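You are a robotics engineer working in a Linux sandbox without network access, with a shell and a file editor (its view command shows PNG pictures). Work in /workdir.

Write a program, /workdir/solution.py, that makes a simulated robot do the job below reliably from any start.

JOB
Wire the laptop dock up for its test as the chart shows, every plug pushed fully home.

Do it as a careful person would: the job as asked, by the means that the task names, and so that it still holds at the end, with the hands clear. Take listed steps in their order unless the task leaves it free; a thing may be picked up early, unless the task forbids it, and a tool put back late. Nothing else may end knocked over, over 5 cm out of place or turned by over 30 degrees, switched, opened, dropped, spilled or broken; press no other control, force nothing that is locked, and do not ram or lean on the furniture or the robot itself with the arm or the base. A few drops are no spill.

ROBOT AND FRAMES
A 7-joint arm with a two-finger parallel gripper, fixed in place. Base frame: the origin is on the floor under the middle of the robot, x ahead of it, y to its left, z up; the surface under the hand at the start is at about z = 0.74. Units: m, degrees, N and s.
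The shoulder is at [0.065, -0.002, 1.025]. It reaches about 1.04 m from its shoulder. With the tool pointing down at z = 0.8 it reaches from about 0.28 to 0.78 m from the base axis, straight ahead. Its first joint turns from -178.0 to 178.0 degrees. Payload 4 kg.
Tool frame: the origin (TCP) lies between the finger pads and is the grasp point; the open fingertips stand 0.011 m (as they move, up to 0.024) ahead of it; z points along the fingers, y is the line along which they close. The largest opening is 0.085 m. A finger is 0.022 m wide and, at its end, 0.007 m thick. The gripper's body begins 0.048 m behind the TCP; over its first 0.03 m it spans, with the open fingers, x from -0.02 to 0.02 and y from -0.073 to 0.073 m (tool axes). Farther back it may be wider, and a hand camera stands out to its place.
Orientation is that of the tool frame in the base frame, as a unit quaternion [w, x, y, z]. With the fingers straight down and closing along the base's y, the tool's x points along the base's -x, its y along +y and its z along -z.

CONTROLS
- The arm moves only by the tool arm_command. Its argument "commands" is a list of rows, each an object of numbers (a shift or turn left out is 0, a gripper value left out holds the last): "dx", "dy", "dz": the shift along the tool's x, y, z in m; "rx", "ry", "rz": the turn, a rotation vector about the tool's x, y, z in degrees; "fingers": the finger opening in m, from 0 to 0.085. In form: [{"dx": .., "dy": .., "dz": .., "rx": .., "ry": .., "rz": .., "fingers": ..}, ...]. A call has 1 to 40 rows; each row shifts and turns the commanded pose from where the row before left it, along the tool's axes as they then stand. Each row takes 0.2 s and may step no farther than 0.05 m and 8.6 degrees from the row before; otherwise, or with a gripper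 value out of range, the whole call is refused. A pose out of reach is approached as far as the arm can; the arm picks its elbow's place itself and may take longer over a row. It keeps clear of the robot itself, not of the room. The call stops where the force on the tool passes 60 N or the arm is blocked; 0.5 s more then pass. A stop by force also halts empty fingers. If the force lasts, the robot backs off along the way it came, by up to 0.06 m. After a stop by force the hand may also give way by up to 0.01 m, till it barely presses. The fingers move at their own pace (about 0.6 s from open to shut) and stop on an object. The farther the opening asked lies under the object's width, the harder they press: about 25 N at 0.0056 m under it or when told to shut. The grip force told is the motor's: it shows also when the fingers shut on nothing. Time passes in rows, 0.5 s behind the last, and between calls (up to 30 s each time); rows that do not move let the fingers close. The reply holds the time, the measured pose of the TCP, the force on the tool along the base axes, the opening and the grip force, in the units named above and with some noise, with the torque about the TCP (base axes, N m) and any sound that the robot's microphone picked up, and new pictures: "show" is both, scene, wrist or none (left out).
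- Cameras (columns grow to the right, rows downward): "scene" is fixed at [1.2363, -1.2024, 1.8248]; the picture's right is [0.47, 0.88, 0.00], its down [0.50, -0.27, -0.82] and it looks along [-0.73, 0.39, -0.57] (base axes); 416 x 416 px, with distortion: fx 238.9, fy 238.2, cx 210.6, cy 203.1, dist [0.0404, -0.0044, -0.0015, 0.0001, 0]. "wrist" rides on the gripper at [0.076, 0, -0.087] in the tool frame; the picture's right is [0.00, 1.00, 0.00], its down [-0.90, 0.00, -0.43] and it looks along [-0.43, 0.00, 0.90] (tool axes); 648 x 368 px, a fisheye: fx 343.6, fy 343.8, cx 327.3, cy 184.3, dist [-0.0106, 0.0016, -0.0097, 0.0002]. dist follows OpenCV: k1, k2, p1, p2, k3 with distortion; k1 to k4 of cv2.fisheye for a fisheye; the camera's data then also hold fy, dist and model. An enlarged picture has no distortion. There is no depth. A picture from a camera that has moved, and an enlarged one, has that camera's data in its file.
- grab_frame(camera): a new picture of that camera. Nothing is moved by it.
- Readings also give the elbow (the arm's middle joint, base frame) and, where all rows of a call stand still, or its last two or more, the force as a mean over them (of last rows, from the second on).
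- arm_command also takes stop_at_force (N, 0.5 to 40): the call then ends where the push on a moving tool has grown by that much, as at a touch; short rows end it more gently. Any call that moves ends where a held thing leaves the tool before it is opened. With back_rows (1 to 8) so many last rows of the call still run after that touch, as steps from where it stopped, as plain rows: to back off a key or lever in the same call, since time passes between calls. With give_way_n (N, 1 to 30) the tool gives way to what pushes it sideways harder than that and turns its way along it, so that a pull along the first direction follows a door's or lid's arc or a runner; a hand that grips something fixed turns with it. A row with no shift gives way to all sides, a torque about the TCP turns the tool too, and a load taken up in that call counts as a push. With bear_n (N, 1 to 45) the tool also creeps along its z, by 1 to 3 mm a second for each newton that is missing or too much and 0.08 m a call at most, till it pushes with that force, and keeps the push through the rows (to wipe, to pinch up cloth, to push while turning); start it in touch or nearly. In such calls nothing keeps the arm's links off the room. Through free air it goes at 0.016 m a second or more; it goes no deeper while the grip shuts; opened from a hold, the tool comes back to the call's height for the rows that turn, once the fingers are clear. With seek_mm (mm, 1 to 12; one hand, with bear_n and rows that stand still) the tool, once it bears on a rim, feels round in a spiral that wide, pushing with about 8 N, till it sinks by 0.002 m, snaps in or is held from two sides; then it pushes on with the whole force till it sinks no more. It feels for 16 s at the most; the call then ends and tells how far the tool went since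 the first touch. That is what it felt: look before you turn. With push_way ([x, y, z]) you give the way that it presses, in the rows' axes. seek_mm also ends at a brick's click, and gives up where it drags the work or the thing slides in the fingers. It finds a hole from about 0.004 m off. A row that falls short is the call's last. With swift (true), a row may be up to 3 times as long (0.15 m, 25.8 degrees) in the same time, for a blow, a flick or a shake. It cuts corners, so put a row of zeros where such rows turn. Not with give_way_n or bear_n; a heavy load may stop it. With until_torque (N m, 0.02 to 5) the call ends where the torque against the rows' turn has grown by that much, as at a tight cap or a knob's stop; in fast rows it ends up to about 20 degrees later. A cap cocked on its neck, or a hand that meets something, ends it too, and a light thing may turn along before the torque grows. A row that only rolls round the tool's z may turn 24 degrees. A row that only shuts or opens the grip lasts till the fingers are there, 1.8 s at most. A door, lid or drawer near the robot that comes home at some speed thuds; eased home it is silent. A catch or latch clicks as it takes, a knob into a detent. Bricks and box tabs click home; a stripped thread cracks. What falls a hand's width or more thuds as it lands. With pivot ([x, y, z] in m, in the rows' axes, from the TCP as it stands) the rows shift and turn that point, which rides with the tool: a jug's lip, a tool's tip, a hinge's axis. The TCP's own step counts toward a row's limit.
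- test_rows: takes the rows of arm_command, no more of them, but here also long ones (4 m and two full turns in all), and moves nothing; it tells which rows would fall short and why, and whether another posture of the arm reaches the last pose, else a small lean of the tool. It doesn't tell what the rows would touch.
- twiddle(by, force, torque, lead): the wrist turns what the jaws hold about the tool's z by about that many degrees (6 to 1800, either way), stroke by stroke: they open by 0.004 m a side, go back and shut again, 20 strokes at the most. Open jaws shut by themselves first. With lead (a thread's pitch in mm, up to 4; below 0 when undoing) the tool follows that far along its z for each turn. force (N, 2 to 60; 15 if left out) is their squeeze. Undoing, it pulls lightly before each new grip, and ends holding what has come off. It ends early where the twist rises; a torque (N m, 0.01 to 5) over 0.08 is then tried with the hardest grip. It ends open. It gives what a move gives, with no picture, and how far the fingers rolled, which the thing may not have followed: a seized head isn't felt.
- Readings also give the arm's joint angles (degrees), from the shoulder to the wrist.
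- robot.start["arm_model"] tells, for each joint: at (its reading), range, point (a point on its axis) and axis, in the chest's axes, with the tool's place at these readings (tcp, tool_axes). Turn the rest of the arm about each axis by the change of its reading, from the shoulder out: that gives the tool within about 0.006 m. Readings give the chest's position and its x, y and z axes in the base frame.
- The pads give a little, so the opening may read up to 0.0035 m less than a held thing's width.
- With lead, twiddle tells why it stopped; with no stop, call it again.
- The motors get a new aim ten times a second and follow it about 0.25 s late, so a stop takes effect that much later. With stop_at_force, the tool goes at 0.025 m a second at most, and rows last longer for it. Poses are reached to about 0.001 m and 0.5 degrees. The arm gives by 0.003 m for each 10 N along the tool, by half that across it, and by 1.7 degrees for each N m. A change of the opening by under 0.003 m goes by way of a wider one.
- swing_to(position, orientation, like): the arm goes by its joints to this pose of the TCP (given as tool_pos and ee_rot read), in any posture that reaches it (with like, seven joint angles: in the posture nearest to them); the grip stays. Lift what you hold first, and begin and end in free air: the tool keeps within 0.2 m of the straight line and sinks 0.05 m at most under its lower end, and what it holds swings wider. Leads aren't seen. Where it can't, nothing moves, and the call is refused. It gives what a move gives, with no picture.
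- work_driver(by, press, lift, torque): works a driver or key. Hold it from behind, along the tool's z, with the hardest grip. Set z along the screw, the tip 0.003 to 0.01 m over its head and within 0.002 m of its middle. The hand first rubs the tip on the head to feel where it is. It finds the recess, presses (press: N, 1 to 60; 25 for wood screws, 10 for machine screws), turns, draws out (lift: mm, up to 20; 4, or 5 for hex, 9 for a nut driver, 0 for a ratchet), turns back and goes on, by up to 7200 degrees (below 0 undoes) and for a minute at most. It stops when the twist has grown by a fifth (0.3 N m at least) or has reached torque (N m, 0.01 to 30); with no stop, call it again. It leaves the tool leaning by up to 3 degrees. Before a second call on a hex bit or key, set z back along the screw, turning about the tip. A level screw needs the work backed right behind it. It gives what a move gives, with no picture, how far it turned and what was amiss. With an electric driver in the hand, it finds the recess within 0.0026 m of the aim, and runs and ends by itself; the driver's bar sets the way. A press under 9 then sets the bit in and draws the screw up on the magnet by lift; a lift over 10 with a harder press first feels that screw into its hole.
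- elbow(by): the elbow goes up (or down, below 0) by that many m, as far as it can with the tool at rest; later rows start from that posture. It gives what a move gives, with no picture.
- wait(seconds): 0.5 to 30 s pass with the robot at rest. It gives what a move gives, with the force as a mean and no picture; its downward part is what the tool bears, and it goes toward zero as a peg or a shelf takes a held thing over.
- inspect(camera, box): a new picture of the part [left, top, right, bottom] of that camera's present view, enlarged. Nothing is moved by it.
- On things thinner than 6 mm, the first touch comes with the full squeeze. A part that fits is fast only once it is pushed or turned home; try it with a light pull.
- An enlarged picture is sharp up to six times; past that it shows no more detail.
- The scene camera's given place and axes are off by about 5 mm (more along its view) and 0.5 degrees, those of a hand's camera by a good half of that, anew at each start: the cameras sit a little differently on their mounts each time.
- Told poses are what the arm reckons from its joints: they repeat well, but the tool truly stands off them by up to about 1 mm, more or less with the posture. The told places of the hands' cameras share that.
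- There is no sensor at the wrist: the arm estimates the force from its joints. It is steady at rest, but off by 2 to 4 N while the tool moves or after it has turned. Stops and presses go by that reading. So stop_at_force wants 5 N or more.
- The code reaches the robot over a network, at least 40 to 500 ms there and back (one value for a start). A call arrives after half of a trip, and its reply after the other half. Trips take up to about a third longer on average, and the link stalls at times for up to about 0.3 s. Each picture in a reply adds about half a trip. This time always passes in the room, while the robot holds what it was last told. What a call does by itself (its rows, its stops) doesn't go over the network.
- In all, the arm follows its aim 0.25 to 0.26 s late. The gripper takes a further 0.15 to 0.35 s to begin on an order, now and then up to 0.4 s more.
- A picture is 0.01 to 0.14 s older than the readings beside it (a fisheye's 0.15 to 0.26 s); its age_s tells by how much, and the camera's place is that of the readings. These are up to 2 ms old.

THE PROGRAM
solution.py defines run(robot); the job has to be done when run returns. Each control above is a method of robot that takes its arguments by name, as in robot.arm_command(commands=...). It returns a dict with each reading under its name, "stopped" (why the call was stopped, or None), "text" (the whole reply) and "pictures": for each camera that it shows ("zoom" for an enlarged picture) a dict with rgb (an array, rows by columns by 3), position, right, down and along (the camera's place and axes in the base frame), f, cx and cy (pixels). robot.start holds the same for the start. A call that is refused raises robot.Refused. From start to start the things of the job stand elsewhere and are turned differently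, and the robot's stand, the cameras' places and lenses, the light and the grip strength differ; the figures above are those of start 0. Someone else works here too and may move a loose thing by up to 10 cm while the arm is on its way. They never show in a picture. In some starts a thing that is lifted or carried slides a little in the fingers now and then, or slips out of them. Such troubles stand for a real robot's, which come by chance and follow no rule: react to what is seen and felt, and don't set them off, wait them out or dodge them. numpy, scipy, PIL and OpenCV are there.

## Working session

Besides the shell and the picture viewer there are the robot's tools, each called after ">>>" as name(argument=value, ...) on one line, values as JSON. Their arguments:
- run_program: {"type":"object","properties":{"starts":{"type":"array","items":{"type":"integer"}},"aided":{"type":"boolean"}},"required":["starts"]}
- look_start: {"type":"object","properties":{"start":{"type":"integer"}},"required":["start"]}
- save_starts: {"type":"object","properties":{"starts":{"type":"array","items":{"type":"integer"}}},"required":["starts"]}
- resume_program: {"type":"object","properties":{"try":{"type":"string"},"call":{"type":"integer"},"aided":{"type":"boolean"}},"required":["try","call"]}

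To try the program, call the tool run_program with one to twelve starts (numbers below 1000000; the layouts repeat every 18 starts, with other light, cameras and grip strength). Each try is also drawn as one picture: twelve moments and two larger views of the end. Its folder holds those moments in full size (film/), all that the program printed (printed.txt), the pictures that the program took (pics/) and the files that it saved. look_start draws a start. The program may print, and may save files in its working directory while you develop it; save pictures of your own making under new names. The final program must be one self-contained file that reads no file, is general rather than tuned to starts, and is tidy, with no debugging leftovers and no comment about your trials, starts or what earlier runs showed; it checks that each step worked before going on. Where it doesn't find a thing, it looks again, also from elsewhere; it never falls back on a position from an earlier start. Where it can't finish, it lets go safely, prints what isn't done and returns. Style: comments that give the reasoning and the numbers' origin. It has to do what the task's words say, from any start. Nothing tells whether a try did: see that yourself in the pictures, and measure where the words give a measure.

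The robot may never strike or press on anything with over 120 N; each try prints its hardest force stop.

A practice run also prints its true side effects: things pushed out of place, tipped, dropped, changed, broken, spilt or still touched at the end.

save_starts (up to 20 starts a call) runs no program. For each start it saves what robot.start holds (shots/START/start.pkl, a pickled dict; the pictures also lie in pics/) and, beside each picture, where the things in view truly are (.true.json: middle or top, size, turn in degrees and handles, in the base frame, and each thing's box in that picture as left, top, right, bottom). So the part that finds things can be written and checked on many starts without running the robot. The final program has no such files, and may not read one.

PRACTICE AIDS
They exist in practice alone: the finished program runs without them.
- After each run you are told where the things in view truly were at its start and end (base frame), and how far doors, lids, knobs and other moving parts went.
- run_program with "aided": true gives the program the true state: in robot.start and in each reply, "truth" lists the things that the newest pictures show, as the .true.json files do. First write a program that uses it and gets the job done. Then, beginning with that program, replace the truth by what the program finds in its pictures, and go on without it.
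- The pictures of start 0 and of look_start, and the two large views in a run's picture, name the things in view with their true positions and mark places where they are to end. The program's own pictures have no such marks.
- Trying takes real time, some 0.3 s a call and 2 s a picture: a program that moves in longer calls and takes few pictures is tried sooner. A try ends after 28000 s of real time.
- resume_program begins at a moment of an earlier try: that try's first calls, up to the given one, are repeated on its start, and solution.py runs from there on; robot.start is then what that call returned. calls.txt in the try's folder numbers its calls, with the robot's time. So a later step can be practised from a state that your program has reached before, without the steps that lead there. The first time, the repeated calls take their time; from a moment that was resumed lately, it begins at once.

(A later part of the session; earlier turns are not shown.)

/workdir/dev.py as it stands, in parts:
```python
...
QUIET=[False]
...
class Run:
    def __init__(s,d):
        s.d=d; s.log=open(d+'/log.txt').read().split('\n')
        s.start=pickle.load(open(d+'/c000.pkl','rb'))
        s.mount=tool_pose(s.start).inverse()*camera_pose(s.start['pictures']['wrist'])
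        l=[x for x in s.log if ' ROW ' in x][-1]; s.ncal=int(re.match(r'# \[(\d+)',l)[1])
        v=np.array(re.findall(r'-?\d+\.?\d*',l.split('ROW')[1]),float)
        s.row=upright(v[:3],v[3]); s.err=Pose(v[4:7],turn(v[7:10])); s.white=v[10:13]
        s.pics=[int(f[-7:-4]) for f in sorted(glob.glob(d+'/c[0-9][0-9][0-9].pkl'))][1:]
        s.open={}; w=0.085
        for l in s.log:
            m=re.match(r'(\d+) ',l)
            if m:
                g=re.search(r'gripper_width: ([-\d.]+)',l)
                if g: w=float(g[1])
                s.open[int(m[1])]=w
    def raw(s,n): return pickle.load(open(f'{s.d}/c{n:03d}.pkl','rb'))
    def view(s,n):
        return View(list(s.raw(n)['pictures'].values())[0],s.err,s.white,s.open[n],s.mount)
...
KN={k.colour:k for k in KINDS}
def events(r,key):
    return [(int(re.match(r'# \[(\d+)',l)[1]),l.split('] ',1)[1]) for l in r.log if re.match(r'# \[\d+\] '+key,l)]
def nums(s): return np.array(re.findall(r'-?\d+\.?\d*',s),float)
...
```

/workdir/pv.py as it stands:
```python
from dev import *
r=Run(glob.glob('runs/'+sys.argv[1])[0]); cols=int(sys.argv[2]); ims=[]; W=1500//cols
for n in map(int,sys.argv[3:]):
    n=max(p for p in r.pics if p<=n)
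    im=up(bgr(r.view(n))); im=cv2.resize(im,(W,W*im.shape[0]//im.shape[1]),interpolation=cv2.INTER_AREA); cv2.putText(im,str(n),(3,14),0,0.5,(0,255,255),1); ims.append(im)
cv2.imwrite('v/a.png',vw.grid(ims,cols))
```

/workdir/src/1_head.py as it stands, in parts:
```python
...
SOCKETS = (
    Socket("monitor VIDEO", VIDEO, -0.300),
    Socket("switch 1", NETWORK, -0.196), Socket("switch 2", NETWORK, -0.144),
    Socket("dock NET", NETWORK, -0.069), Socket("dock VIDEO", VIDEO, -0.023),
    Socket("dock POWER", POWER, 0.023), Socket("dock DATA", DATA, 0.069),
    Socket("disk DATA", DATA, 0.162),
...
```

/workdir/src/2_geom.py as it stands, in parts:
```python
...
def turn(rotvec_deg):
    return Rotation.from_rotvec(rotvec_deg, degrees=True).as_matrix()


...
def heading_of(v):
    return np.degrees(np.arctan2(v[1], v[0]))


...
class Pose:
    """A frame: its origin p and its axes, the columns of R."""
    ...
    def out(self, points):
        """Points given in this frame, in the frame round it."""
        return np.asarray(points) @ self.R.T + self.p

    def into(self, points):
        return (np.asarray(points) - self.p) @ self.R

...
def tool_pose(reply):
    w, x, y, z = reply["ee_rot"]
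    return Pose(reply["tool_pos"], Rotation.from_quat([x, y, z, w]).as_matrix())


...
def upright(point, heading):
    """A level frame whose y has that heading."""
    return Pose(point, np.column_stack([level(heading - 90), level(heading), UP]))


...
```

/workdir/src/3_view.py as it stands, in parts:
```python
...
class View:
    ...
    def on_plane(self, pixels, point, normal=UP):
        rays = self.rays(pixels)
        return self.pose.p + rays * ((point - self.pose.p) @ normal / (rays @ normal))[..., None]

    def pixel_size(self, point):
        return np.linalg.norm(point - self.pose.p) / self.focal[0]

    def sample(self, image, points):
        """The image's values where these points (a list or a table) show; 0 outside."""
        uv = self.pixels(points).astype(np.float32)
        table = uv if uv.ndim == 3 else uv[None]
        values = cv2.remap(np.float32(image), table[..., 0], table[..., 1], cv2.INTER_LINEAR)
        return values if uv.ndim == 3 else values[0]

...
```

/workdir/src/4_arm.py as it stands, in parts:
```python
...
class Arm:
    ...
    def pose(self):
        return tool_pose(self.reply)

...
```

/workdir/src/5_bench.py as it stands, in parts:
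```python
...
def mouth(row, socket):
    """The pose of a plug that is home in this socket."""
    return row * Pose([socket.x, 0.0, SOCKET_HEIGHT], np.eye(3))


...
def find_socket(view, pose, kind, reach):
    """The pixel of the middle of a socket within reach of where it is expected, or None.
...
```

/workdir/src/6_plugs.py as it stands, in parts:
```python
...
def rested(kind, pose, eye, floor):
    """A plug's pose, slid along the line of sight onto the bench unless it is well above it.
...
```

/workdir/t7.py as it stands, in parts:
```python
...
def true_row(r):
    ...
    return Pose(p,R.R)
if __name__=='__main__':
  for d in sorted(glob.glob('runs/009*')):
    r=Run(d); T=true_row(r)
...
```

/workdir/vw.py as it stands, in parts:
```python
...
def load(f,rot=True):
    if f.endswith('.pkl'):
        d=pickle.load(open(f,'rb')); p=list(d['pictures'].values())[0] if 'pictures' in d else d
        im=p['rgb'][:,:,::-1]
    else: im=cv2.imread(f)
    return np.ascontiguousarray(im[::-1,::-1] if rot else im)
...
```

```bash
cd /workdir && grep -E "^# " runs/009_start4/log.txt | grep -E "loose|options|TROUBLE|close|grip" | cut -c1-260 | head -70; python3 pv.py 009_start4 3 31 33 180 184 213 285; ls runs/009_start4 | grep -v pkl
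```

```text
# [37] loose [('yellow', 2.64, [-0.083, -0.041], 5), ('blue', 3.18, [0.142, -0.119], 7), ('blue', 2.87, [0.049, -0.132], 8), ('black', 2.93, [-0.001, -0.139], -15), ('black', 1.21, [-0.03, -0.236], 160), ('red', 2.78, [0.248, -0.139], -5), ('red', 2.59, [-0.04
# [39] loose [('yellow', 2.96, [-0.157, -0.047], 5), ('yellow', 2.82, [-0.081, -0.041], 2), ('blue', 3.18, [0.142, -0.119], 7), ('blue', 2.87, [0.049, -0.132], 8), ('black', 3.13, [-0.267, -0.063], -15), ('black', 3.03, [-0.0, -0.139], -15), ('red', 2.95, [-0.
# [39] options [('dock NET', 0.0), ('switch 2', 3.3), ('dock DATA', 0.6), ('disk DATA', 3.9), ('dock VIDEO', 1.2), ('monitor VIDEO', 1.5), ('dock POWER', 1.8), ('supply 19 V', 2.1)]
# [41] close yellow [0.4122 0.4374 0.7437] [-0.0814 -0.0523  0.0057] [-0.4316 -0.3439  4.5919] 1.0 1.0
# [42] grip [0.3983 0.421  0.7657] 0.0 0.0241 [-0.0161 -0.      0.0249] 11.5551
# [58] loose [('yellow', 2.98, [-0.158, -0.045], 22), ('blue', 2.7, [0.051, -0.132], 7), ('blue', 2.59, [0.14, -0.119], 12), ('black', 3.13, [-0.267, -0.063], -15), ('black', 3.08, [0.0, -0.139], -16), ('red', 2.96, [-0.044, -0.117], -6)]
# [60] loose [('yellow', 2.98, [-0.158, -0.045], 22), ('blue', 3.18, [0.142, -0.119], 7), ('blue', 2.83, [0.049, -0.132], 9), ('black', 3.13, [-0.267, -0.063], -15), ('black', 3.08, [0.0, -0.139], -16), ('red', 2.96, [-0.044, -0.117], -6), ('red', 2.57, [0.248
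# [60] options [('switch 2', 0.0), ('dock DATA', 0.3), ('disk DATA', 3.6), ('dock VIDEO', 0.9), ('monitor VIDEO', 1.2), ('dock POWER', 1.5), ('supply 19 V', 1.8)]
# [62] close yellow [0.3554 0.4879 0.7446] [-0.1534 -0.0558  0.0066] [ 0.3888 -5.1386 22.3372] 1.0 1.0
# [63] grip [0.3472 0.4684 0.7663] 0.0 0.0251 [-0.0161 -0.      0.0249] 11.3901
# [79] loose [('blue', 2.55, [0.052, -0.132], 6), ('blue', 2.15, [0.139, -0.12], 13), ('black', 3.12, [-0.267, -0.063], -15), ('black', 2.97, [-0.0, -0.139], -16), ('red', 2.83, [-0.044, -0.116], -5)]
# [81] loose [('blue', 3.19, [0.142, -0.119], 7), ('blue', 2.69, [0.049, -0.132], 9), ('black', 3.12, [-0.267, -0.063], -15), ('black', 2.97, [-0.0, -0.139], -16), ('red', 2.83, [-0.044, -0.116], -5), ('red', 2.24, [0.247, -0.14], -4)]
# [81] options [('dock DATA', 0.0), ('disk DATA', 3.3), ('dock VIDEO', 0.6), ('monitor VIDEO', 0.9), ('dock POWER', 1.2), ('supply 19 V', 1.5)]
# [83] close blue [0.4415 0.2802 0.7424] [ 0.0515 -0.1458  0.0044] [-0.2847 -0.1726  8.002 ] 1.0 1.0
# [84] grip [0.4284 0.2629 0.7657] 0.0 0.025 [-0.0161  0.      0.0264] 11.7041
# [100] loose [('blue', 3.16, [0.193, -0.083], -41), ('black', 2.89, [-0.001, -0.139], -15), ('black', 1.19, [-0.032, -0.238], 155), ('red', 2.59, [-0.045, -0.117], -6), ('red', 2.08, [0.248, -0.14], -5)]
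# [102] loose [('blue', 3.16, [0.193, -0.083], -41), ('black', 3.14, [-0.267, -0.063], -15), ('black', 3.02, [0.0, -0.139], -16), ('red', 2.95, [-0.044, -0.116], -6), ('red', 2.08, [0.248, -0.14], -5)]
# [102] options [('disk DATA', 0.0), ('dock VIDEO', 0.3), ('monitor VIDEO', 0.6), ('dock POWER', 0.9), ('supply 19 V', 1.2)]
# [104] close blue [0.5787 0.2129 0.742 ] [ 0.1833 -0.0926  0.004 ] [ -0.1534   0.2362 -41.8225] 1.0 1.0
# [105] grip [0.5567 0.2117 0.7656] 0.0 0.025 [-0.0161  0.      0.0264] 11.7774
# [126] loose [('black', 2.85, [-0.0, -0.138], -16), ('black', 1.26, [-0.03, -0.236], 159), ('red', 2.78, [0.248, -0.139], -5), ('red', 2.46, [-0.044, -0.116], -6)]
# [130] loose [('black', 3.13, [-0.267, -0.062], -15), ('black', 2.89, [0.0, -0.138], -16), ('red', 2.93, [-0.044, -0.115], -6), ('red', 2.78, [0.248, -0.139], -5)]
# [130] options [('dock VIDEO', 0.0), ('monitor VIDEO', 0.3), ('dock POWER', 0.6), ('supply 19 V', 0.9)]
# [132] close black [0.4028 0.3107 0.7427] [-0.0039 -0.1511  0.0047] [ -0.0576  -0.1485 -15.5774] 0.9669 1.0
# [133] grip [0.3838 0.3    0.7654] 0.0 0.029 [-0.0161 -0.      0.0258] 11.9632
# [149] loose [('black', 1.17, [-0.074, -0.24], -72), ('red', 2.44, [0.249, -0.139], -5), ('red', 2.21, [-0.046, -0.116], -3)]
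# [151] loose [('black', 3.06, [-0.267, -0.062], -15), ('red', 2.57, [-0.044, -0.115], -6), ('red', 2.44, [0.249, -0.139], -5)]
# [151] options [('monitor VIDEO', 0.0), ('dock POWER', 0.3), ('supply 19 V', 0.6)]
# [158] close black [0.2669 0.5525 0.7421] [-0.271  -0.0758  0.0041] [ -0.3945  -0.2296 -15.9334] 0.9833 1.0
# [159] grip [0.2475 0.5418 0.7656] 0.0 0.0291 [-0.0161  0.      0.0258] 11.6423
# [180] loose [('red', 2.67, [0.248, -0.139], -4), ('red', 2.29, [-0.045, -0.115], -7)]
# [180] options [('dock POWER', 0.0), ('supply 19 V', 0.3)]
# [182] close red [0.3864 0.3582 0.7432] [-0.0462 -0.1295  0.0055] [-1.2937 -0.6561 -5.0992] 0.8431 0.8529
# [183] grip [0.3703 0.3448 0.7661] 0.0 0.0201 [-0.0161 -0.      0.026 ] 10.7373
# [185] TROUBLE dock POWER a finger met something beside the plug
# [191] loose [('red', 2.76, [0.248, -0.139], -4), ('red', 1.85, [-0.047, -0.116], -3)]
# [191] options [('dock POWER', 1.5), ('supply 19 V', 0.3)]
# [193] close red [0.5762 0.1352 0.7434] [ 0.2462 -0.1534  0.0054] [-0.324  -3.1227 -3.3753] 1.0 1.0
# [194] grip [0.5602 0.1209 0.7659] 0.0 0.0206 [-0.0161  0.      0.026 ] 11.7683
# [210] loose [('red', 1.96, [-0.048, -0.118], 33)]
# [210] options [('dock POWER', 1.5)]
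# [212] close red [0.3821 0.3593 0.7421] [-0.0397 -0.1291  0.004 ] [-0.0438  0.6711 33.8701] 0.9231 0.6765
# [213] grip [0.3778 0.3373 0.7657] 0.0 0.0201 [-0.0161  0.      0.026 ] 12.1513
# [215] TROUBLE dock POWER a finger met something beside the plug
# [221] loose [('red', 2.08, [-0.047, -0.118], 34)]
# [221] options [('dock POWER', 3.0)]
# [223] close red [0.3822 0.3579 0.743 ] [-0.0384 -0.1299  0.0049] [-0.0961 -0.0564 34.9359] 0.8868 0.7059
# [224] grip [0.379  0.3397 0.7681] -0.0857 0.02 [-0.0165  0.      0.0257] 3.8931
# [226] TROUBLE dock POWER a finger met something beside the plug
# [232] loose [('red', 2.03, [-0.048, -0.119], 35)]
# [232] options [('dock POWER', 4.5)]
# [234] close red [0.3806 0.358  0.7426] [-0.0392 -0.1308  0.0045] [-0.0191 -0.0751 36.3069] 0.8942 0.6471
# [235] grip [0.3773 0.3363 0.7656] 0.0 0.02 [-0.0161 -0.      0.026 ] 11.9591
# [237] TROUBLE dock POWER a finger met something beside the plug
# [243] loose [('red', 2.04, [-0.049, -0.12], 35)]
# [243] options [('dock POWER', 6.0)]
# [245] close red [0.3801 0.3588 0.7416] [-0.0401 -0.1305  0.0033] [ 0.2623  1.1982 36.351 ] 0.8942 0.6471
# [246] grip [0.3766 0.3357 0.7658] 0.0 0.0202 [-0.0161 -0.      0.026 ] 12.6126
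# [248] TROUBLE dock POWER a finger met something beside the plug
# [254] loose [('red', 2.03, [-0.048, -0.121], 36)]
# [254] options [('dock POWER', 7.5)]
# [256] close red [0.3794 0.3561 0.7431] [-0.0388 -0.133   0.005 ] [ 0.9989 -2.6948 36.058 ] 0.8868 0.7059
# [257] grip [0.3765 0.3376 0.7683] -0.3156 0.0205 [-0.0165  0.      0.0257] 4.1136
# [259] TROUBLE dock POWER a finger met something beside the plug
# [265] loose [('red', 2.07, [-0.047, -0.12], 36)]
# [265] options [('dock POWER', 9.0)]
# [267] close red [0.3802 0.3563 0.7431] [-0.0381 -0.1321  0.0051] [-0.0973 -0.2538 37.4245] 0.8942 0.6765
# [268] grip [0.3773 0.335  0.7657] 0.0 0.02 [-0.0161  0.      0.026 ] 11.8295
# [270] TROUBLE dock POWER a finger met something beside the plug
# [276] loose [('red', 2.13, [-0.047, -0.121], 38)]
calls.txt
film
film.png
log.txt
pics
printed.txt
solution.py
```

View /workdir/v/a.png

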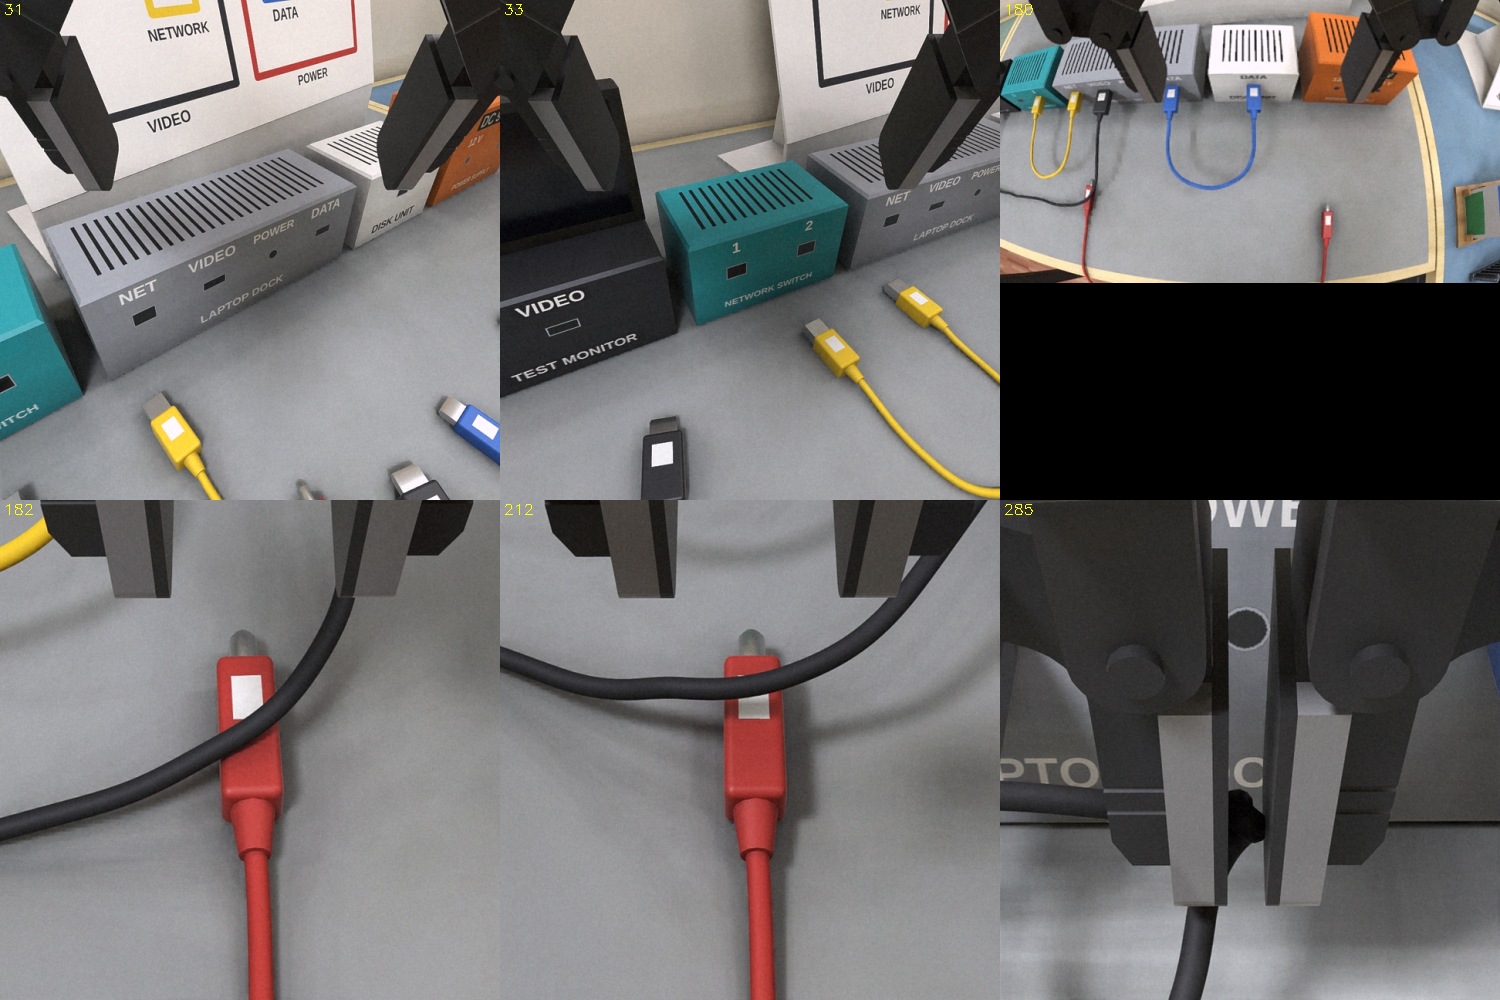

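```bash
cd /workdir && ls shots | head -30; cat > t8.py <<'EOF'
from dev import *
import ast
seen={}
for d in sorted(glob.glob('runs/00[789]*')):
    try: r=Run(d)
    except Exception as e: print(d,e); continue
    k=int(d.split('start')[1])
    E=events(r,'loose')
    if not E: continue
    o=events(r,'options')
    L=[l for n,l in E if not o or n<=o[0][0]][-1]
    L=ast.literal_eval(L[6:])
    seen[k]=L
for k in sorted(seen): print(k,' '.join(f'{c[:3]}({p[0]*1000:.0f},{p[1]*1000:.0f},{h})' for c,m,p,h in sorted(seen[k],key=lambda t:t[2][0])))
EOF
python3 t8.py
```

```text
0
1
10
11
12
13
14
15
16
17
2
3
4
5
6
7
8
9
0 bla(-271,-92,-10) yel(-136,-96,-1) yel(-61,-97,0) bla(2,-146,-12) red(11,-40,-25) blu(127,-66,26) blu(211,-27,24) red(276,-160,-25)
1 bla(-295,-45,-2) yel(-162,-39,-26) yel(-95,-75,-29) bla(-18,-56,-3) red(39,-47,-21) blu(108,-49,-3) blu(202,-56,-6) red(311,-153,-21)
2 bla(-283,-34,-13) yel(-190,-78,11) yel(-116,-65,9) bla(-13,-95,-13) red(38,-144,13) blu(104,-73,8) blu(197,-61,7) red(326,-81,13)
3 bla(-290,-87,15) yel(-156,-81,17) yel(-56,-59,-3) bla(-19,-32,8) red(35,-40,-1) blu(71,-105,7) blu(161,-93,7) red(328,-45,-1)
4 bla(-267,-63,-15) yel(-157,-47,5) yel(-81,-41,2) red(-44,-116,-6) bla(-0,-139,-15) blu(49,-132,8) blu(142,-119,7) red(248,-139,-5)
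5 bla(-285,-61,-15) yel(-127,-39,-3) yel(-53,-40,0) bla(-18,-135,-16) red(26,-45,-8) blu(45,-119,-11) blu(137,-136,-10) red(316,-85,-9)
6 bla(-291,-58,6) yel(-139,-44,-2) yel(-62,-46,-2) bla(-14,-40,2) red(6,-174,20) blu(84,-34,5) blu(178,-28,4) red(280,-70,20)
7 bla(-286,-51,-13) yel(-152,-78,17) yel(-81,-56,18) bla(-16,-113,-13) red(44,-29,-6) blu(90,-80,12) blu(182,-61,11) red(335,-62,-6)
8 bla(-293,-75,7) yel(-135,-85,15) yel(-62,-66,13) bla(-17,-49,5) red(36,-74,-14) blu(84,-36,3) blu(178,-34,1) red(320,-143,-14)
9 bla(-297,-51,3) yel(-155,-85,3) yel(-83,-68,4) bla(-19,-49,-1) red(15,-112,11) blu(85,-54,-19) blu(172,-85,-19) red(306,-66,7)
10 bla(-309,-107,-1) yel(-167,-92,-4) yel(-91,-97,-4) bla(-31,-110,-1) red(6,-142,5) blu(113,-56,-10) blu(205,-73,-12) red(296,-108,6)
11 bla(-308,-36,3) yel(-135,-95,-7) yel(-61,-101,-8) bla(-30,-32,0) red(37,-53,-5) blu(65,-123,20) blu(149,-88,23) red(328,-97,-10)
12 bla(-291,-55,-14) yel(-180,-93,33) yel(-117,-51,33) bla(-24,-127,-15) red(17,-173,16) blu(73,-40,2) blu(166,-41,0) red(299,-92,17)
13 bla(-301,-54,-14) yel(-148,-44,-6) yel(-73,-51,-8) bla(-33,-128,-16) red(20,-79,4) blu(83,-58,7) blu(176,-47,6) red(315,-62,1)
17 bla(-289,-113,-5) yel(-114,-48,-17) yel(-43,-68,-15) bla(-13,-137,-5) red(34,-49,-7) blu(84,-79,-4) blu(177,-88,-6) red(326,-76,-8)
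18 bla(-271,-92,-10) yel(-136,-97,-1) yel(-60,-96,-1) bla(2,-146,-12) red(10,-39,-24) blu(127,-66,26) blu(211,-27,24) red(276,-160,-25)
```

```bash
cd /workdir && cat > t9.py <<'EOF'
# gather calibration sightings and insertion records for offline calibration trials
from dev import *
from t7 import true_row
from multiprocessing import Pool
QUIET[0]=True
def pose_of_line(l):
    p=nums(re.search(r'tool_pos: (\[[^\]]*\])',l)[1]); q=nums(re.search(r'ee_rot: (\[[^\]]*\])',l)[1])
    return tool_pose({'tool_pos':p,'ee_rot':q})
def gather(d):
    r=Run(d); T=true_row(r); out={'d':d,'true':(T.p,T.R),'row':(r.row.p,r.row.R),'views':[],'ins':[]}
    cal=[n for n,l in events(r,'calib')]
    line={int(m[1]):l for l in r.log if (m:=re.match(r'(\d+) ',l))}
    for n,x in zip(cal[-6:],(0,0,.19,0,0,-.19)):
        v=r.view(n); S=[]
        for i,s in enumerate(SOCKETS):
            if abs(s.x-x)<0.13:
                px=find_socket(v,mouth(r.row,s),s.kind,0.006)
                if px is not None: S.append((i,px))
        j=nums(re.search(r'joint angles: (\[[^\]]*\])',line[n-1])[1])
        out['views'].append(dict(told=(v.told.p,v.told.R),focal=v.focal,centre=v.centre,S=S,j=j))
    for n,l in events(r,'hold'):
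        k=KN[l.split()[1]]; v=r.view(n)
        P=[(m,x) for m,x in events(r,'push') if n<m<n+5 and 'snap' in x]
        if not P: continue
        m=P[0][0]; home=pose_of_line(line[m]); x=nums(P[0][1])
        s=min(SOCKETS,key=lambda s:abs(s.x-r.row.into(home.p)[0]))
        px=find_socket(v,mouth(r.row,s),k,0.003); t=mouth(r.row,s); t=Pose(v.on_plane(px,t.p,t.R[:,1]),t.R)
        hold=home.into(t.out(x[1:4]/1000-[0,k.tip,0]))
        incam=(r.mount*r.err).into(hold)
        c=home*r.mount
        j=nums(re.search(r'joint angles: (\[[^\]]*\])',line[m])[1])
        out['ins'].append(dict(told=(v.told.p,v.told.R),focal=v.focal,centre=v.centre,px=px,s=SOCKETS.index(s),incam=incam,home=(c.p,c.R),j=j))
    return out
if __name__=='__main__':
    D=Pool(8).map(gather,sorted(glob.glob('runs/009*')))
    pickle.dump(D,open('v/cal.pkl','wb'))
    for o in D: print(o['d'],[int(v['j'][2]) for v in o['views']],[int(v['j'][2]) for v in o['ins']])
EOF
nproc; time python3 t9.py
```

```text
2
runs/009_start1 [-73, -76, 50, 50, -79, -75] [-75, -75, -85, -82, -63, -73, -82, 45]
runs/009_start10 [-71, -69, -4, -5, -65, -64] [-68, -69, -74, -72, 64, -42, 45, 42]
runs/009_start11 [93, 78, 56, 61, 96, -68] [-78, -72, -73, -70, -81, -85, -85, 40]
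runs/009_start12 [74, 78, 56, 60, 94, 97] [67, 61, 53, 53, 55, 64, 52, 48]
runs/009_start13 [-67, -65, -3, -4, -65, -63] [-68, -67, -73, -73, 65, -44, 43, 45]
runs/009_start2 [85, 80, 65, 71, -65, -64] [-68, -70, -76, -75, 65, -46, 46, 43]
runs/009_start3 [-81, -79, -4, -7, 98, -65] [-71, -73, -77, -68, -78, -78, -78, 42]
runs/009_start4 [-72, -69, -4, -5, -64, -64] [-68, -68, -74, -72, 65, -46, 42, 41, 30]
runs/009_start5 [-82, -74, -4, -6, 93, 97] [77, 77, 70, 73, 86, 77, 69, 5]
runs/009_start6 [-69, -71, -5, -4, -44, -44] [47, 48, 45, -49, -45, -42, 46, 43]
runs/009_start7 [68, 68, 51, 53, 89, -43] [41, 41, 38, -46, 45, 44, 42, 42]
runs/009_start8 [-74, -72, -3, -4, -45, -45] [49, 49, 47, 46, 48, 50, 0, 43]
real	0m7.260s
user	0m12.613s
sys	0m0.598s
```

```bash
cd /workdir && cat > t10.py <<'EOF'
# did anything get moved by "someone else"?
from dev import *
for d in sorted(glob.glob(f'runs/{sys.argv[1]}*')):
    r=Run(d); last={}; o=[]
    for n in [0]+r.pics:
        T=(r.start if n==0 else r.raw(n)).get('truth',[])
        for t in T:
            c=t.get('centre',t.get('top'))
            if c is None: continue
            c=np.array(c)
            if t['name'] in last and np.linalg.norm(c-last[t['name']][1])>0.012 and ('plug' not in t['name'] or (n<=events(r,'grip')[0][0])):
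                o.append((t['name'],last[t['name']][0],n,(c-last[t['name']][1]).round(3).tolist()))
            last[t['name']]=(n,c)
    print(d,o[:6])
print(list(last))
EOF
python3 t10.py '00[89]' | cut -c1-400
```

```text
runs/008_start0 [('yellow network plug', 0, 0, [0.075, 0.001, 0.0]), ('black video plug', 0, 0, [0.272, -0.054, 0.001]), ('blue data plug', 0, 0, [0.084, 0.039, 0.0]), ('red power plug', 0, 0, [0.267, -0.122, 0.0]), ('yellow network plug', 0, 3, [-0.075, -0.001, 0.0]), ('yellow network plug', 3, 3, [0.075, 0.001, 0.0])]
runs/008_start17 [('yellow network plug', 0, 0, [0.036, -0.066, 0.0]), ('black video plug', 0, 0, [0.178, -0.212, 0.0]), ('yellow network plug', 0, 3, [-0.036, 0.066, 0.0]), ('yellow network plug', 3, 3, [0.036, -0.066, 0.0]), ('black video plug', 0, 3, [-0.178, 0.212, 0.0]), ('black video plug', 3, 3, [0.178, -0.212, 0.0])]
runs/008_start18 [('yellow network plug', 0, 0, [0.075, 0.001, 0.0]), ('black video plug', 0, 0, [0.272, -0.054, 0.001]), ('blue data plug', 0, 0, [0.084, 0.039, 0.0]), ('red power plug', 0, 0, [0.267, -0.122, 0.0]), ('yellow network plug', 0, 3, [-0.075, -0.001, 0.0]), ('yellow network plug', 3, 3, [0.075, 0.001, 0.0])]
runs/008_start9 [('yellow network plug', 0, 0, [0.063, -0.039, -0.001]), ('black video plug', 0, 0, [0.197, -0.195, 0.0]), ('yellow network plug', 0, 3, [-0.063, 0.039, 0.001]), ('yellow network plug', 3, 3, [0.063, -0.039, -0.001]), ('black video plug', 0, 3, [-0.197, 0.195, 0.0]), ('black video plug', 3, 3, [0.197, -0.195, 0.0])]
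runs/009_start1 [('yellow network plug', 0, 0, [0.021, -0.072, 0.0]), ('black video plug', 0, 0, [0.187, -0.204, 0.0]), ('blue data plug', 0, 0, [0.061, -0.071, 0.0]), ('red power plug', 0, 0, [0.118, -0.268, 0.0]), ('yellow network plug', 0, 3, [-0.021, 0.072, 0.0]), ('yellow network plug', 3, 3, [0.021, -0.072, 0.0])]
runs/009_start10 [('yellow network plug', 0, 0, [0.05, -0.056, 0.0]), ('black video plug', 0, 0, [0.194, -0.198, 0.0]), ('blue data plug', 0, 0, [0.052, -0.077, 0.0]), ('red power plug', 0, 0, [0.23, -0.181, -0.001]), ('yellow network plug', 0, 3, [-0.05, 0.056, 0.0]), ('yellow network plug', 3, 3, [0.05, -0.056, 0.0])]
runs/009_start11 [('yellow network plug', 0, 0, [0.048, -0.058, 0.001]), ('black video plug', 0, 0, [0.199, -0.193, 0.0]), ('blue data plug', 0, 0, [0.084, -0.035, 0.0]), ('red power plug', 0, 0, [0.173, -0.235, 0.0]), ('grooved wall', 0, 0, [0.044, 0.044, 0.0]), ('blue data plug', 0, 3, [-0.084, 0.035, 0.0])]
runs/009_start12 [('yellow network plug', 0, 0, [0.074, -0.014, 0.0]), ('black video plug', 0, 0, [0.138, -0.24, 0.0]), ('blue data plug', 0, 0, [0.066, -0.066, 0.0]), ('red power plug', 0, 0, [0.257, -0.142, -0.001]), ('grooved wall', 0, 0, [0.044, 0.044, 0.0]), ('blue data plug', 0, 3, [-0.066, 0.066, 0.0])]
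runs/009_start13 [('yellow network plug', 0, 0, [0.048, -0.057, 0.0]), ('black video plug', 0, 0, [0.137, -0.241, 0.0]), ('blue data plug', 0, 0, [0.073, -0.058, 0.0]), ('red power plug', 0, 0, [0.219, -0.195, 0.0]), ('yellow network plug', 0, 3, [-0.048, 0.057, 0.0]), ('yellow network plug', 3, 3, [0.048, -0.057, 0.0])]
runs/009_start2 [('yellow network plug', 0, 0, [0.061, -0.043, 0.0]), ('blue data plug', 0, 0, [0.074, -0.056, 0.0]), ('red power plug', 0, 0, [0.247, -0.158, 0.0]), ('grooved wall', 0, 0, [-0.044, -0.044, 0.0]), ('yellow network plug', 0, 3, [-0.061, 0.043, 0.0]), ('yellow network plug', 3, 3, [0.061, -0.043, 0.0])]
runs/009_start3 [('yellow network plug', 0, 0, [0.081, -0.052, 0.003]), ('black video plug', 0, 0, [0.229, -0.152, 0.0]), ('blue data plug', 0, 0, [0.072, -0.055, 0.0]), ('yellow network plug', 0, 3, [-0.081, 0.052, -0.003]), ('yellow network plug', 3, 3, [0.081, -0.052, 0.003]), ('black video plug', 0, 3, [-0.229, 0.152, 0.0])]
runs/009_start4 [('yellow network plug', 0, 0, [0.057, -0.048, 0.0]), ('black video plug', 0, 0, [0.134, -0.242, 0.0]), ('blue data plug', 0, 0, [0.074, -0.056, 0.0]), ('red power plug', 0, 0, [0.19, -0.223, 0.0]), ('yellow network plug', 0, 6, [-0.057, 0.048, 0.0]), ('yellow network plug', 6, 6, [0.057, -0.048, 0.0])]
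runs/009_start5 [('yellow network plug', 0, 0, [0.075, 0.0, 0.0]), ('black video plug', 0, 0, [0.267, -0.074, 0.0]), ('blue data plug', 0, 0, [0.092, -0.017, 0.0]), ('red power plug', 0, 0, [0.29, -0.04, 0.0]), ('yellow network plug', 0, 3, [-0.075, 0.0, 0.0]), ('yellow network plug', 3, 3, [0.075, 0.0, 0.0])]
runs/009_start6 [('yellow network plug', 0, 0, [0.051, -0.055, 0.0]), ('black video plug', 0, 0, [0.208, -0.182, 0.0]), ('blue data plug', 0, 0, [0.069, -0.061, 0.0]), ('red power plug', 0, 0, [0.267, -0.119, 0.0]), ('yellow network plug', 0, 3, [-0.051, 0.055, 0.0]), ('yellow network plug', 3, 3, [0.051, -0.055, 0.0])]
runs/009_start7 [('yellow network plug', 0, 0, [0.067, -0.035, 0.0]), ('black video plug', 0, 0, [0.147, -0.235, 0.0]), ('blue data plug', 0, 0, [0.078, -0.051, 0.0]), ('red power plug', 0, 0, [0.182, -0.229, 0.0]), ('grooved wall', 0, 0, [0.044, 0.044, 0.0]), ('yellow network plug', 0, 3, [-0.067, 0.035, 0.0])]
runs/009_start8 [('yellow network plug', 0, 0, [0.065, -0.039, 0.0]), ('black video plug', 0, 0, [0.214, -0.177, 0.0]), ('blue data plug', 0, 0, [0.068, -0.065, 0.0]), ('red power plug', 0, 0, [0.152, -0.25, 0.0]), ('yellow network plug', 0, 3, [-0.065, 0.039, 0.0]), ('yellow network plug', 3, 3, [0.065, -0.039, 0.0])]
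['yellow network lead', 'yellow network plug', 'black video lead', 'black video plug', 'blue data lead', 'blue data plug', 'red power lead', 'red power plug', 'wiring chart', 'grooved wall', 'charging board', 'blue port board', 'yellow clock cell', 'blue banded hard disk', 'red banded hard disk', 'yellow banded hard disk', 'pink parts rest', 'drive rack']
```

```bash
cd /workdir && cat > t10.py <<'EOF'
# did anything get moved by "someone else"?
from dev import *
for d in sorted(glob.glob(f'runs/{sys.argv[1]}*')):
    r=Run(d); places={}; o=[]
    first={}
    for n,l in events(r,'close'): first.setdefault(l.split()[1],n)
    for n in [0]+r.pics:
        T=(r.start if n==0 else r.raw(n)).get('truth',[])
        for t in T:
            c=t.get('centre',t.get('top'))
            if c is None: continue
            c=np.array(c); col=t['name'].split()[0]
            if ('plug' in t['name'] or 'lead' in t['name']) and n>first.get(col,0): continue
            L=places.setdefault(t['name'],[])
            if all(np.linalg.norm(c-p)>0.01 for m,p in L): L.append((n,c))
    print(d,{k:[(n,r.row.into(p)[:2].round(3).tolist()) for n,p in L] for k,L in places.items() if len(L)>(2 if 'plug' in k or 'wall' in k else 1)})
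EOF
python3 t10.py '00[89]' | cut -c1-500
cat > t11.py <<'EOF'
from dev import *
D=pickle.load(open('v/cal.pkl','rb'))
def pix(pose,v,P):
    c=pose.into(P); return c[:2]/c[2]*v['focal']+v['centre']
def cal(o,sz=5,use=range(6),per=None,smount=(3,3,4,.3,.3,.3),side=None):
    g=Pose(*o['row']); g.p[2]=0.74; h=heading_of(g.R[:,1]); V=[o['views'][i] for i in use]
    def un(v): return upright(g.p+v[:3]/1000,h+v[3]),Pose(v[4:7]/1000,turn(v[7:10]))
    def mis(v):
        row,e=un(v); out=[]
        for k,w in enumerate(V):
            p=Pose(*w['told'])*e
            if per is not None: u=v[10+6*k:16+6*k]; p=p*Pose(u[:3]/1000,turn(u[3:]))
            for i,px in w['S']:
                P=mouth(row,SOCKETS[i]).p; out.append((pix(p,w,P)-px)*np.linalg.norm(P-p.p)/w['focal'][0])
        return np.concatenate(out)
    sp=np.r_[20,20,sz,3,smount,([per[0]]*3+[per[1]]*3)*len(V) if per else []]
    f=least_squares(lambda v:np.r_[mis(v)/(0.0003 if per is None else 0.00015),v/sp],np.zeros(len(sp)),loss='soft_l1',f_scale=2.0)
    return *un(f.x),np.abs(mis(f.x)).max(),f.x
def score(name,verbose=False,**k):
    A=[];R=[]
    for o in D:
        row,e,res,x=cal(o,**k); T=Pose(*o['true']); E=[]
        for w in o['ins']:
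            cam=Pose(*w['told'])*e; ray=cam.R@np.r_[(w['px']-w['centre'])/w['focal'],1]; t=mouth(row,SOCKETS[w['s']]); n=t.R[:,1]
            t=Pose(cam.p+ray*((t.p-cam.p)@n/(ray@n)),t.R)
            E.append(t.into((Pose(*w['home'])*e).out(w['incam']))*1000)
        E=np.array(E); A+=list(E); R.append(T.into(row.p)*1000)
        if verbose: print(o['d'][-7:],R[-1].round(1),round(res*1000,1),'y',E[:,1].round(1),'z',E[:,2].round(1), x[4:10].round(1))
    A=np.array(A); print(name,'home mean',A.mean(0).round(2),'sd',A.std(0).round(2),'min',A.min(0).round(1),'max',A.max(0).round(1),'row mean',np.mean(R,0).round(1),'sd',np.std(R,0).round(1))
if __name__=='__main__':
    score('base',True)
    score('sz1',sz=1)
    score('per',True,per=(0.7,0.1),sz=5)
    score('per sz1',per=(0.7,0.1),sz=1)
EOF
time python3 t11.py
```

```text
runs/008_start0 {}
runs/008_start17 {}
runs/008_start18 {}
runs/008_start9 {'black video lead': [(0, [-0.156, -0.166]), (40, [-0.161, -0.154]), (56, [-0.165, -0.144]), (141, [-0.149, -0.139])]}
runs/009_start1 {}
runs/009_start10 {}
runs/009_start11 {}
runs/009_start12 {}
runs/009_start13 {}
runs/009_start2 {}
runs/009_start3 {}
runs/009_start4 {}
runs/009_start5 {}
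runs/009_start6 {}
runs/009_start7 {}
runs/009_start8 {}
_start1 [-0.8 -0.8  0.6] 1.9 y [-0.2  0.2 -0.2 -0.3  0.5 -0.3 -0.2  1.5] z [ 0.8  0.5  0.8  0.5 -0.1  0.4  0.8 -0.3] [-0.1 -1.8 -1.4  0.2 -0.  -0.2]
start10 [ 0.4 -1.5 -1.6] 1.3 y [-0.3  0.6  0.2 -0.3 -2.4 -0.6 -3.3 -3.1] z [ 0.  -0.3 -0.1 -0.3  1.4  0.1  2.   1.8] [ 1.9 -3.3 -1.2 -0.1  0.4  0.1]
start11 [ 0.5 -0.8 -0.3] 0.4 y [ 1.   0.1 -0.1 -0.7  0.5 -0.2  0.8 -0.5] z [-0.6  0.1 -0.2  0.3 -0.4 -0.1 -0.7  0.6] [ 0.9 -2.2  1.2  0.2 -0.1 -0.2]
start12 [-0.2 -0.3  0.6] 0.4 y [-0.4 -0.4 -0.2  2.7  0.1  2.2 -0.6 -0.6] z [ 0.3  0.4 -0.1 -1.   0.3 -1.4  0.4  0.8] [-2.2  0.  -2.9 -0.  -0.2 -0.2]
start13 [-0.2 -0.5 -0.2] 0.5 y [-0.1 -0.2 -0.2 -0.2  0.2 -0.4 -0.7 -0.2] z [ 0.3  0.6  0.6  0.5 -0.   0.   0.8  0.4] [ 1.2 -0.1 -2.4 -0.1 -0.  -0.4]
_start2 [-0.6 -0.8 -0.3] 0.2 y [ 0.3  0.2  0.3 -0.3  0.7  1.6 -0.3 -1. ] z [ 0.4  0.1  0.2  0.1 -0.2 -0.5  0.2  1.2] [ 0.3 -1.9 -4.2 -0.1 -0.1 -0.2]
_start3 [ 0.5 -1.3 -1. ] 0.9 y [ 0.3 -0.4  0.3 -0.3 -0.5  2.7  0.2  0.6] z [ 0.3  0.7  0.3  0.2  0.7 -1.  -0.  -0.1] [-3.  -2.3  1.5  0.2 -0.1  0.1]
_start4 [-0.8 -0.3 -1.9] 0.3 y [ 0.2  0.7  0.4  0.5  1.5  1.6  0.5  0.5 -0.2] z [ 0.9  0.2  0.6  0.2 -0.4 -0.2  0.6 -0.5 -1.1] [ 3.4  0.3  3.1 -0.3  0.2  0.1]
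_start5 [ 0.6 -0.9 -0.8] 0.4 y [-0.5 -0.7 -0.3 -0.8  0.1 -0.7 -0.7 -0.4] z [ 0.3  0.4  0.2  0.4 -0.3  0.1  0.6  0.2] [-1.   1.2  3.2  0.2  0.2 -0.1]
_start6 [-1.1  0.2 -3. ] 1.7 y [ 0.2  0.5 -0.1 -0.7 -0.3 -0.2 -0.2 -1.3] z [-0.1 -0.1  0.2  0.7 -0.1  0.   0.   1.2] [ 1.   0.5  5.1  0.   0.3 -0.2]
_start7 [-0.8 -0.3 -0.1] 0.5 y [-0.5  0.7 -0.2  0.8 -0.6 -0.5 -0.2 -0.6] z [-0.2 -0.5 -0.1 -0.6  0.8  0.6 -0.1  0.7] [ 0.9  1.5 -4.6 -0.1 -0.2  0.2]
_start8 [ 0.1 -0.8  0.1] 0.3 y [-1.2 -0.7 -0.7 -0.6 -0.5 -0.8 -0.6 -0.6] z [ 0.   0.   0.4 -0.1 -0.2 -0.2 -0.2  0.1] [-0.1  1.7  1.8  0.1  0.1  0.2]
base home mean [ 0.04 -0.1   0.17] sd [0.45 0.9  0.55] min [-2.6 -3.3 -1.4] max [1.  2.7 2. ] row mean [-0.2 -0.7 -0.7] sd [0.6 0.4 1. ]
sz1 home mean [ 0.04 -0.08  0.16] sd [0.45 0.89 0.55] min [-2.6 -3.3 -1.4] max [1.  2.7 2. ] row mean [-0.2 -0.7 -0.6] sd [0.6 0.5 0.9]
_start1 [-0.3 -1.1 -0.3] 0.1 y [-0.5 -0.3 -0.1  0.  -0.5 -0.5  0.5  1.5] z [ 1.   0.8  0.7  0.2  0.4  0.5  0.3 -0.3] [-0.7 -2.6 -1.1  0.1  0.  -0. ]
start10 [-0.2 -1.3  0.1] 0.1 y [ 0.1  1.   0.5 -0.  -2.  -0.1 -3.  -2.9] z [-0.2 -0.5 -0.2 -0.4  1.1 -0.2  1.8  1.7] [ 3.1 -1.8 -2.  -0.1  0.2  0. ]
start11 [ 0.6 -0.8  0.2] 0.1 y [ 1.2  0.4  0.2 -0.2  0.7 -0.1  0.8 -0.6] z [-0.7 -0.1 -0.3 -0.  -0.5 -0.2 -0.7  0.7] [ 0.7 -1.7  0.9  0.2 -0.1 -0.3]
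start12 [-0.5 -0.4  0. ] 0.1 y [-0.6 -0.7 -0.1  2.9 -0.   1.7 -0.7 -0.2] z [ 0.4  0.5 -0.2 -1.2  0.4 -1.1  0.4  0.5] [-2.  -0.5 -2.4 -0.  -0.2 -0.1]
start13 [-0.  -0.5 -0.3] 0.1 y [-0.2 -0.3 -0.1 -0.1  0.2 -0.6 -0.5 -0.2] z [ 0.4  0.6  0.6  0.5 -0.   0.1  0.7  0.4] [ 1.  -0.2 -2.2 -0.1  0.  -0.4]
_start2 [-0.6 -0.7 -0.1] 0.0 y [ 0.2  0.1  0.4 -0.2  0.6  1.3 -0.3 -0.8] z [ 0.4  0.2  0.1 -0.  -0.2 -0.4  0.2  1. ] [ 0.4 -1.7 -4.3 -0.1 -0.1 -0.2]
_start3 [ 0.3 -1.1  0.2] 0.1 y [ 0.6 -0.   0.5  0.1 -0.3  2.9  0.4  0.7] z [ 0.1  0.5  0.1 -0.1  0.6 -1.2 -0.1 -0.1] [-2.6 -1.4  1.   0.2 -0.2  0. ]
_start4 [-0.6 -0.4 -1.4] 0.0 y [ 0.3  0.8  0.5  0.6  1.6  1.8  0.5  0.6 -0.3] z [ 0.8  0.1  0.5  0.2 -0.4 -0.3  0.6 -0.6 -1.1] [ 3.1  0.5  2.8 -0.3  0.2  0. ]
_start5 [ 0.1 -0.9 -0.6] 0.1 y [-0.5 -0.8 -0.2 -0.6 -0.2 -0.6 -0.3 -0.3] z [ 0.3  0.4  0.1  0.2 -0.1  0.   0.3  0.1] [-0.4  1.2  3.1  0.2  0.2 -0. ]
_start6 [-1.  -0.2 -3.2] 0.1 y [ 0.2  0.5 -0.  -0.7 -0.2 -0.2 -0.1 -1.3] z [-0.1 -0.1  0.1  0.7 -0.2  0.  -0.   1.1] [ 0.8 -0.   5.   0.   0.2 -0.2]
_start7 [-0.  -0.4 -0.9] 0.1 y [-0.7  0.6 -0.5  1.  -0.9 -0.9 -0.8 -1.5] z [-0.1 -0.5  0.  -0.8  1.   0.8  0.2  1.2] [-0.   0.5 -4.2 -0.2 -0.1  0.1]
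_start8 [ 0.  -0.9 -0.5] 0.1 y [-1.1 -0.6 -0.8 -0.8 -0.5 -0.5 -0.9 -0.7] z [ 0.  -0.   0.4 -0.  -0.2 -0.4  0.1  0.1] [-0.1  1.4  2.   0.1  0.2  0.2]
per home mean [ 0.04 -0.06  0.14] sd [0.44 0.9  0.55] min [-2.6 -3.  -1.2] max [1.  2.9 1.8] row mean [-0.2 -0.7 -0.6] sd [0.4 0.3 0.9]
per sz1 home mean [0.04 0.   0.1 ] sd [0.44 0.9  0.56] min [-2.6 -3.  -1.2] max [1.  2.9 1.8] row mean [-0.2 -0.7 -0.2] sd [0.4 0.3 0.3]
real	0m12.899s
user	0m23.100s
sys	0m0.067s
```

```bash
cd /workdir && cat > t12.py <<'EOF'
# stray-lead detection on the recorded close pictures
from dev import *
QUIET[0]=True
def sharp(v,point):
    s=0.0003/v.pixel_size(point)
    L=np.log(v.rgb+10.0)
    g=np.stack([ndimage.gaussian_gradient_magnitude(L[...,c],s) for c in range(3)]).max(0)
    return g*0.001/v.pixel_size(point)   # per mm
ims=[]
for d in sorted(glob.glob(f'runs/{sys.argv[1]}*')):
    r=Run(d); o=[]
    for n,l in events(r,'close'):
        k=KN[l.split()[1]]; x=nums(l); v=r.view(n)
        pose=rested(k,Pose(x[:3],r.row.R@turn(x[6:9])),v.pose.p,r.row.p[2])
        g=sharp(v,pose.p)
        F=upright(pose.p,heading_of(pose.R[:,1]))
        ys=np.arange(-0.08,k.tip,0.0005); xs=np.arange(k.width/2+0.003,k.width/2+0.010,0.0005); xs=np.r_[xs,-xs]
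        X,Y=np.meshgrid(xs,ys); S=v.sample(g*v.unhidden,F.out(np.stack([X,Y,0*X+k.height/2],-1)))
        m=np.sort(S[ys>-0.03].ravel())[-15]
        o.append(f'{n}{k.colour[:3]}:{m:.2f}')
    print(d[-7:],' '.join(o))
EOF
time python3 t12.py 009
```

```text
_start1 39yel:0.07 60yel:0.25 81blu:0.20 102blu:0.07 123bla:0.12 144bla:0.21 163red:0.14 187red:0.17
start10 38yel:0.21 59yel:0.31 80blu:0.18 101blu:0.09 129bla:0.15 155bla:0.12 179red:0.22 209red:0.12
start11 40bla:0.24 61yel:0.20 82yel:0.29 103bla:0.17 122red:0.19 141blu:1.26 160blu:0.07 184red:0.10
start12 35yel:0.28 56yel:0.29 77blu:0.11 98blu:0.10 119bla:0.16 140bla:0.08 159red:0.18 178red:0.11
start13 35yel:0.21 56yel:0.29 77blu:0.28 98blu:0.20 126bla:0.11 152bla:0.08 176red:0.19 195red:0.32
_start2 36yel:0.15 57yel:0.23 78blu:0.14 99blu:0.08 127bla:0.13 153bla:0.10 177red:0.17 196red:0.10
_start3 37yel:0.23 58yel:0.30 79bla:0.24 100bla:0.22 119red:0.21 138blu:0.31 157blu:0.07 181red:0.13
_start4 41yel:0.19 62yel:0.23 83blu:0.22 104blu:0.08 132bla:0.10 158bla:0.08 182red:1.34 193red:0.11 212red:1.87 223red:1.28 234red:1.59 245red:1.69 256red:1.33 267red:1.71 278red:1.76 293red:0.27 340bla:1.56 351bla:1.76
_start5 32yel:0.16 53yel:0.12 74blu:0.10 95blu:0.06 116bla:0.09 137bla:0.09 156red:0.19 179red:0.21
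_start6 43yel:0.19 74yel:0.20 105blu:0.19 131blu:0.17 162bla:0.21 193bla:0.15 217red:0.21 236red:0.19
_start7 35yel:0.16 56yel:0.15 77bla:0.12 103bla:0.12 127red:0.13 146blu:0.11 165blu:0.12 184red:0.12
_start8 42yel:0.24 63yel:0.31 84blu:0.16 105blu:0.10 126bla:0.21 147bla:0.23 176red:0.17 197red:0.21
real	0m8.052s
user	0m7.796s
sys	0m0.315s
```

```bash
cd /workdir && python3 pv.py 009_start11 3 139 141 148 && cp v/a.png v/b.png && python3 pv.py 009_start4 3 338 340 351 && python3 -c "
import cv2,numpy as np
cv2.imwrite('v/a.png',np.vstack([cv2.imread('v/b.png'),cv2.imread('v/a.png')]))"
```

```text
(no output)
```

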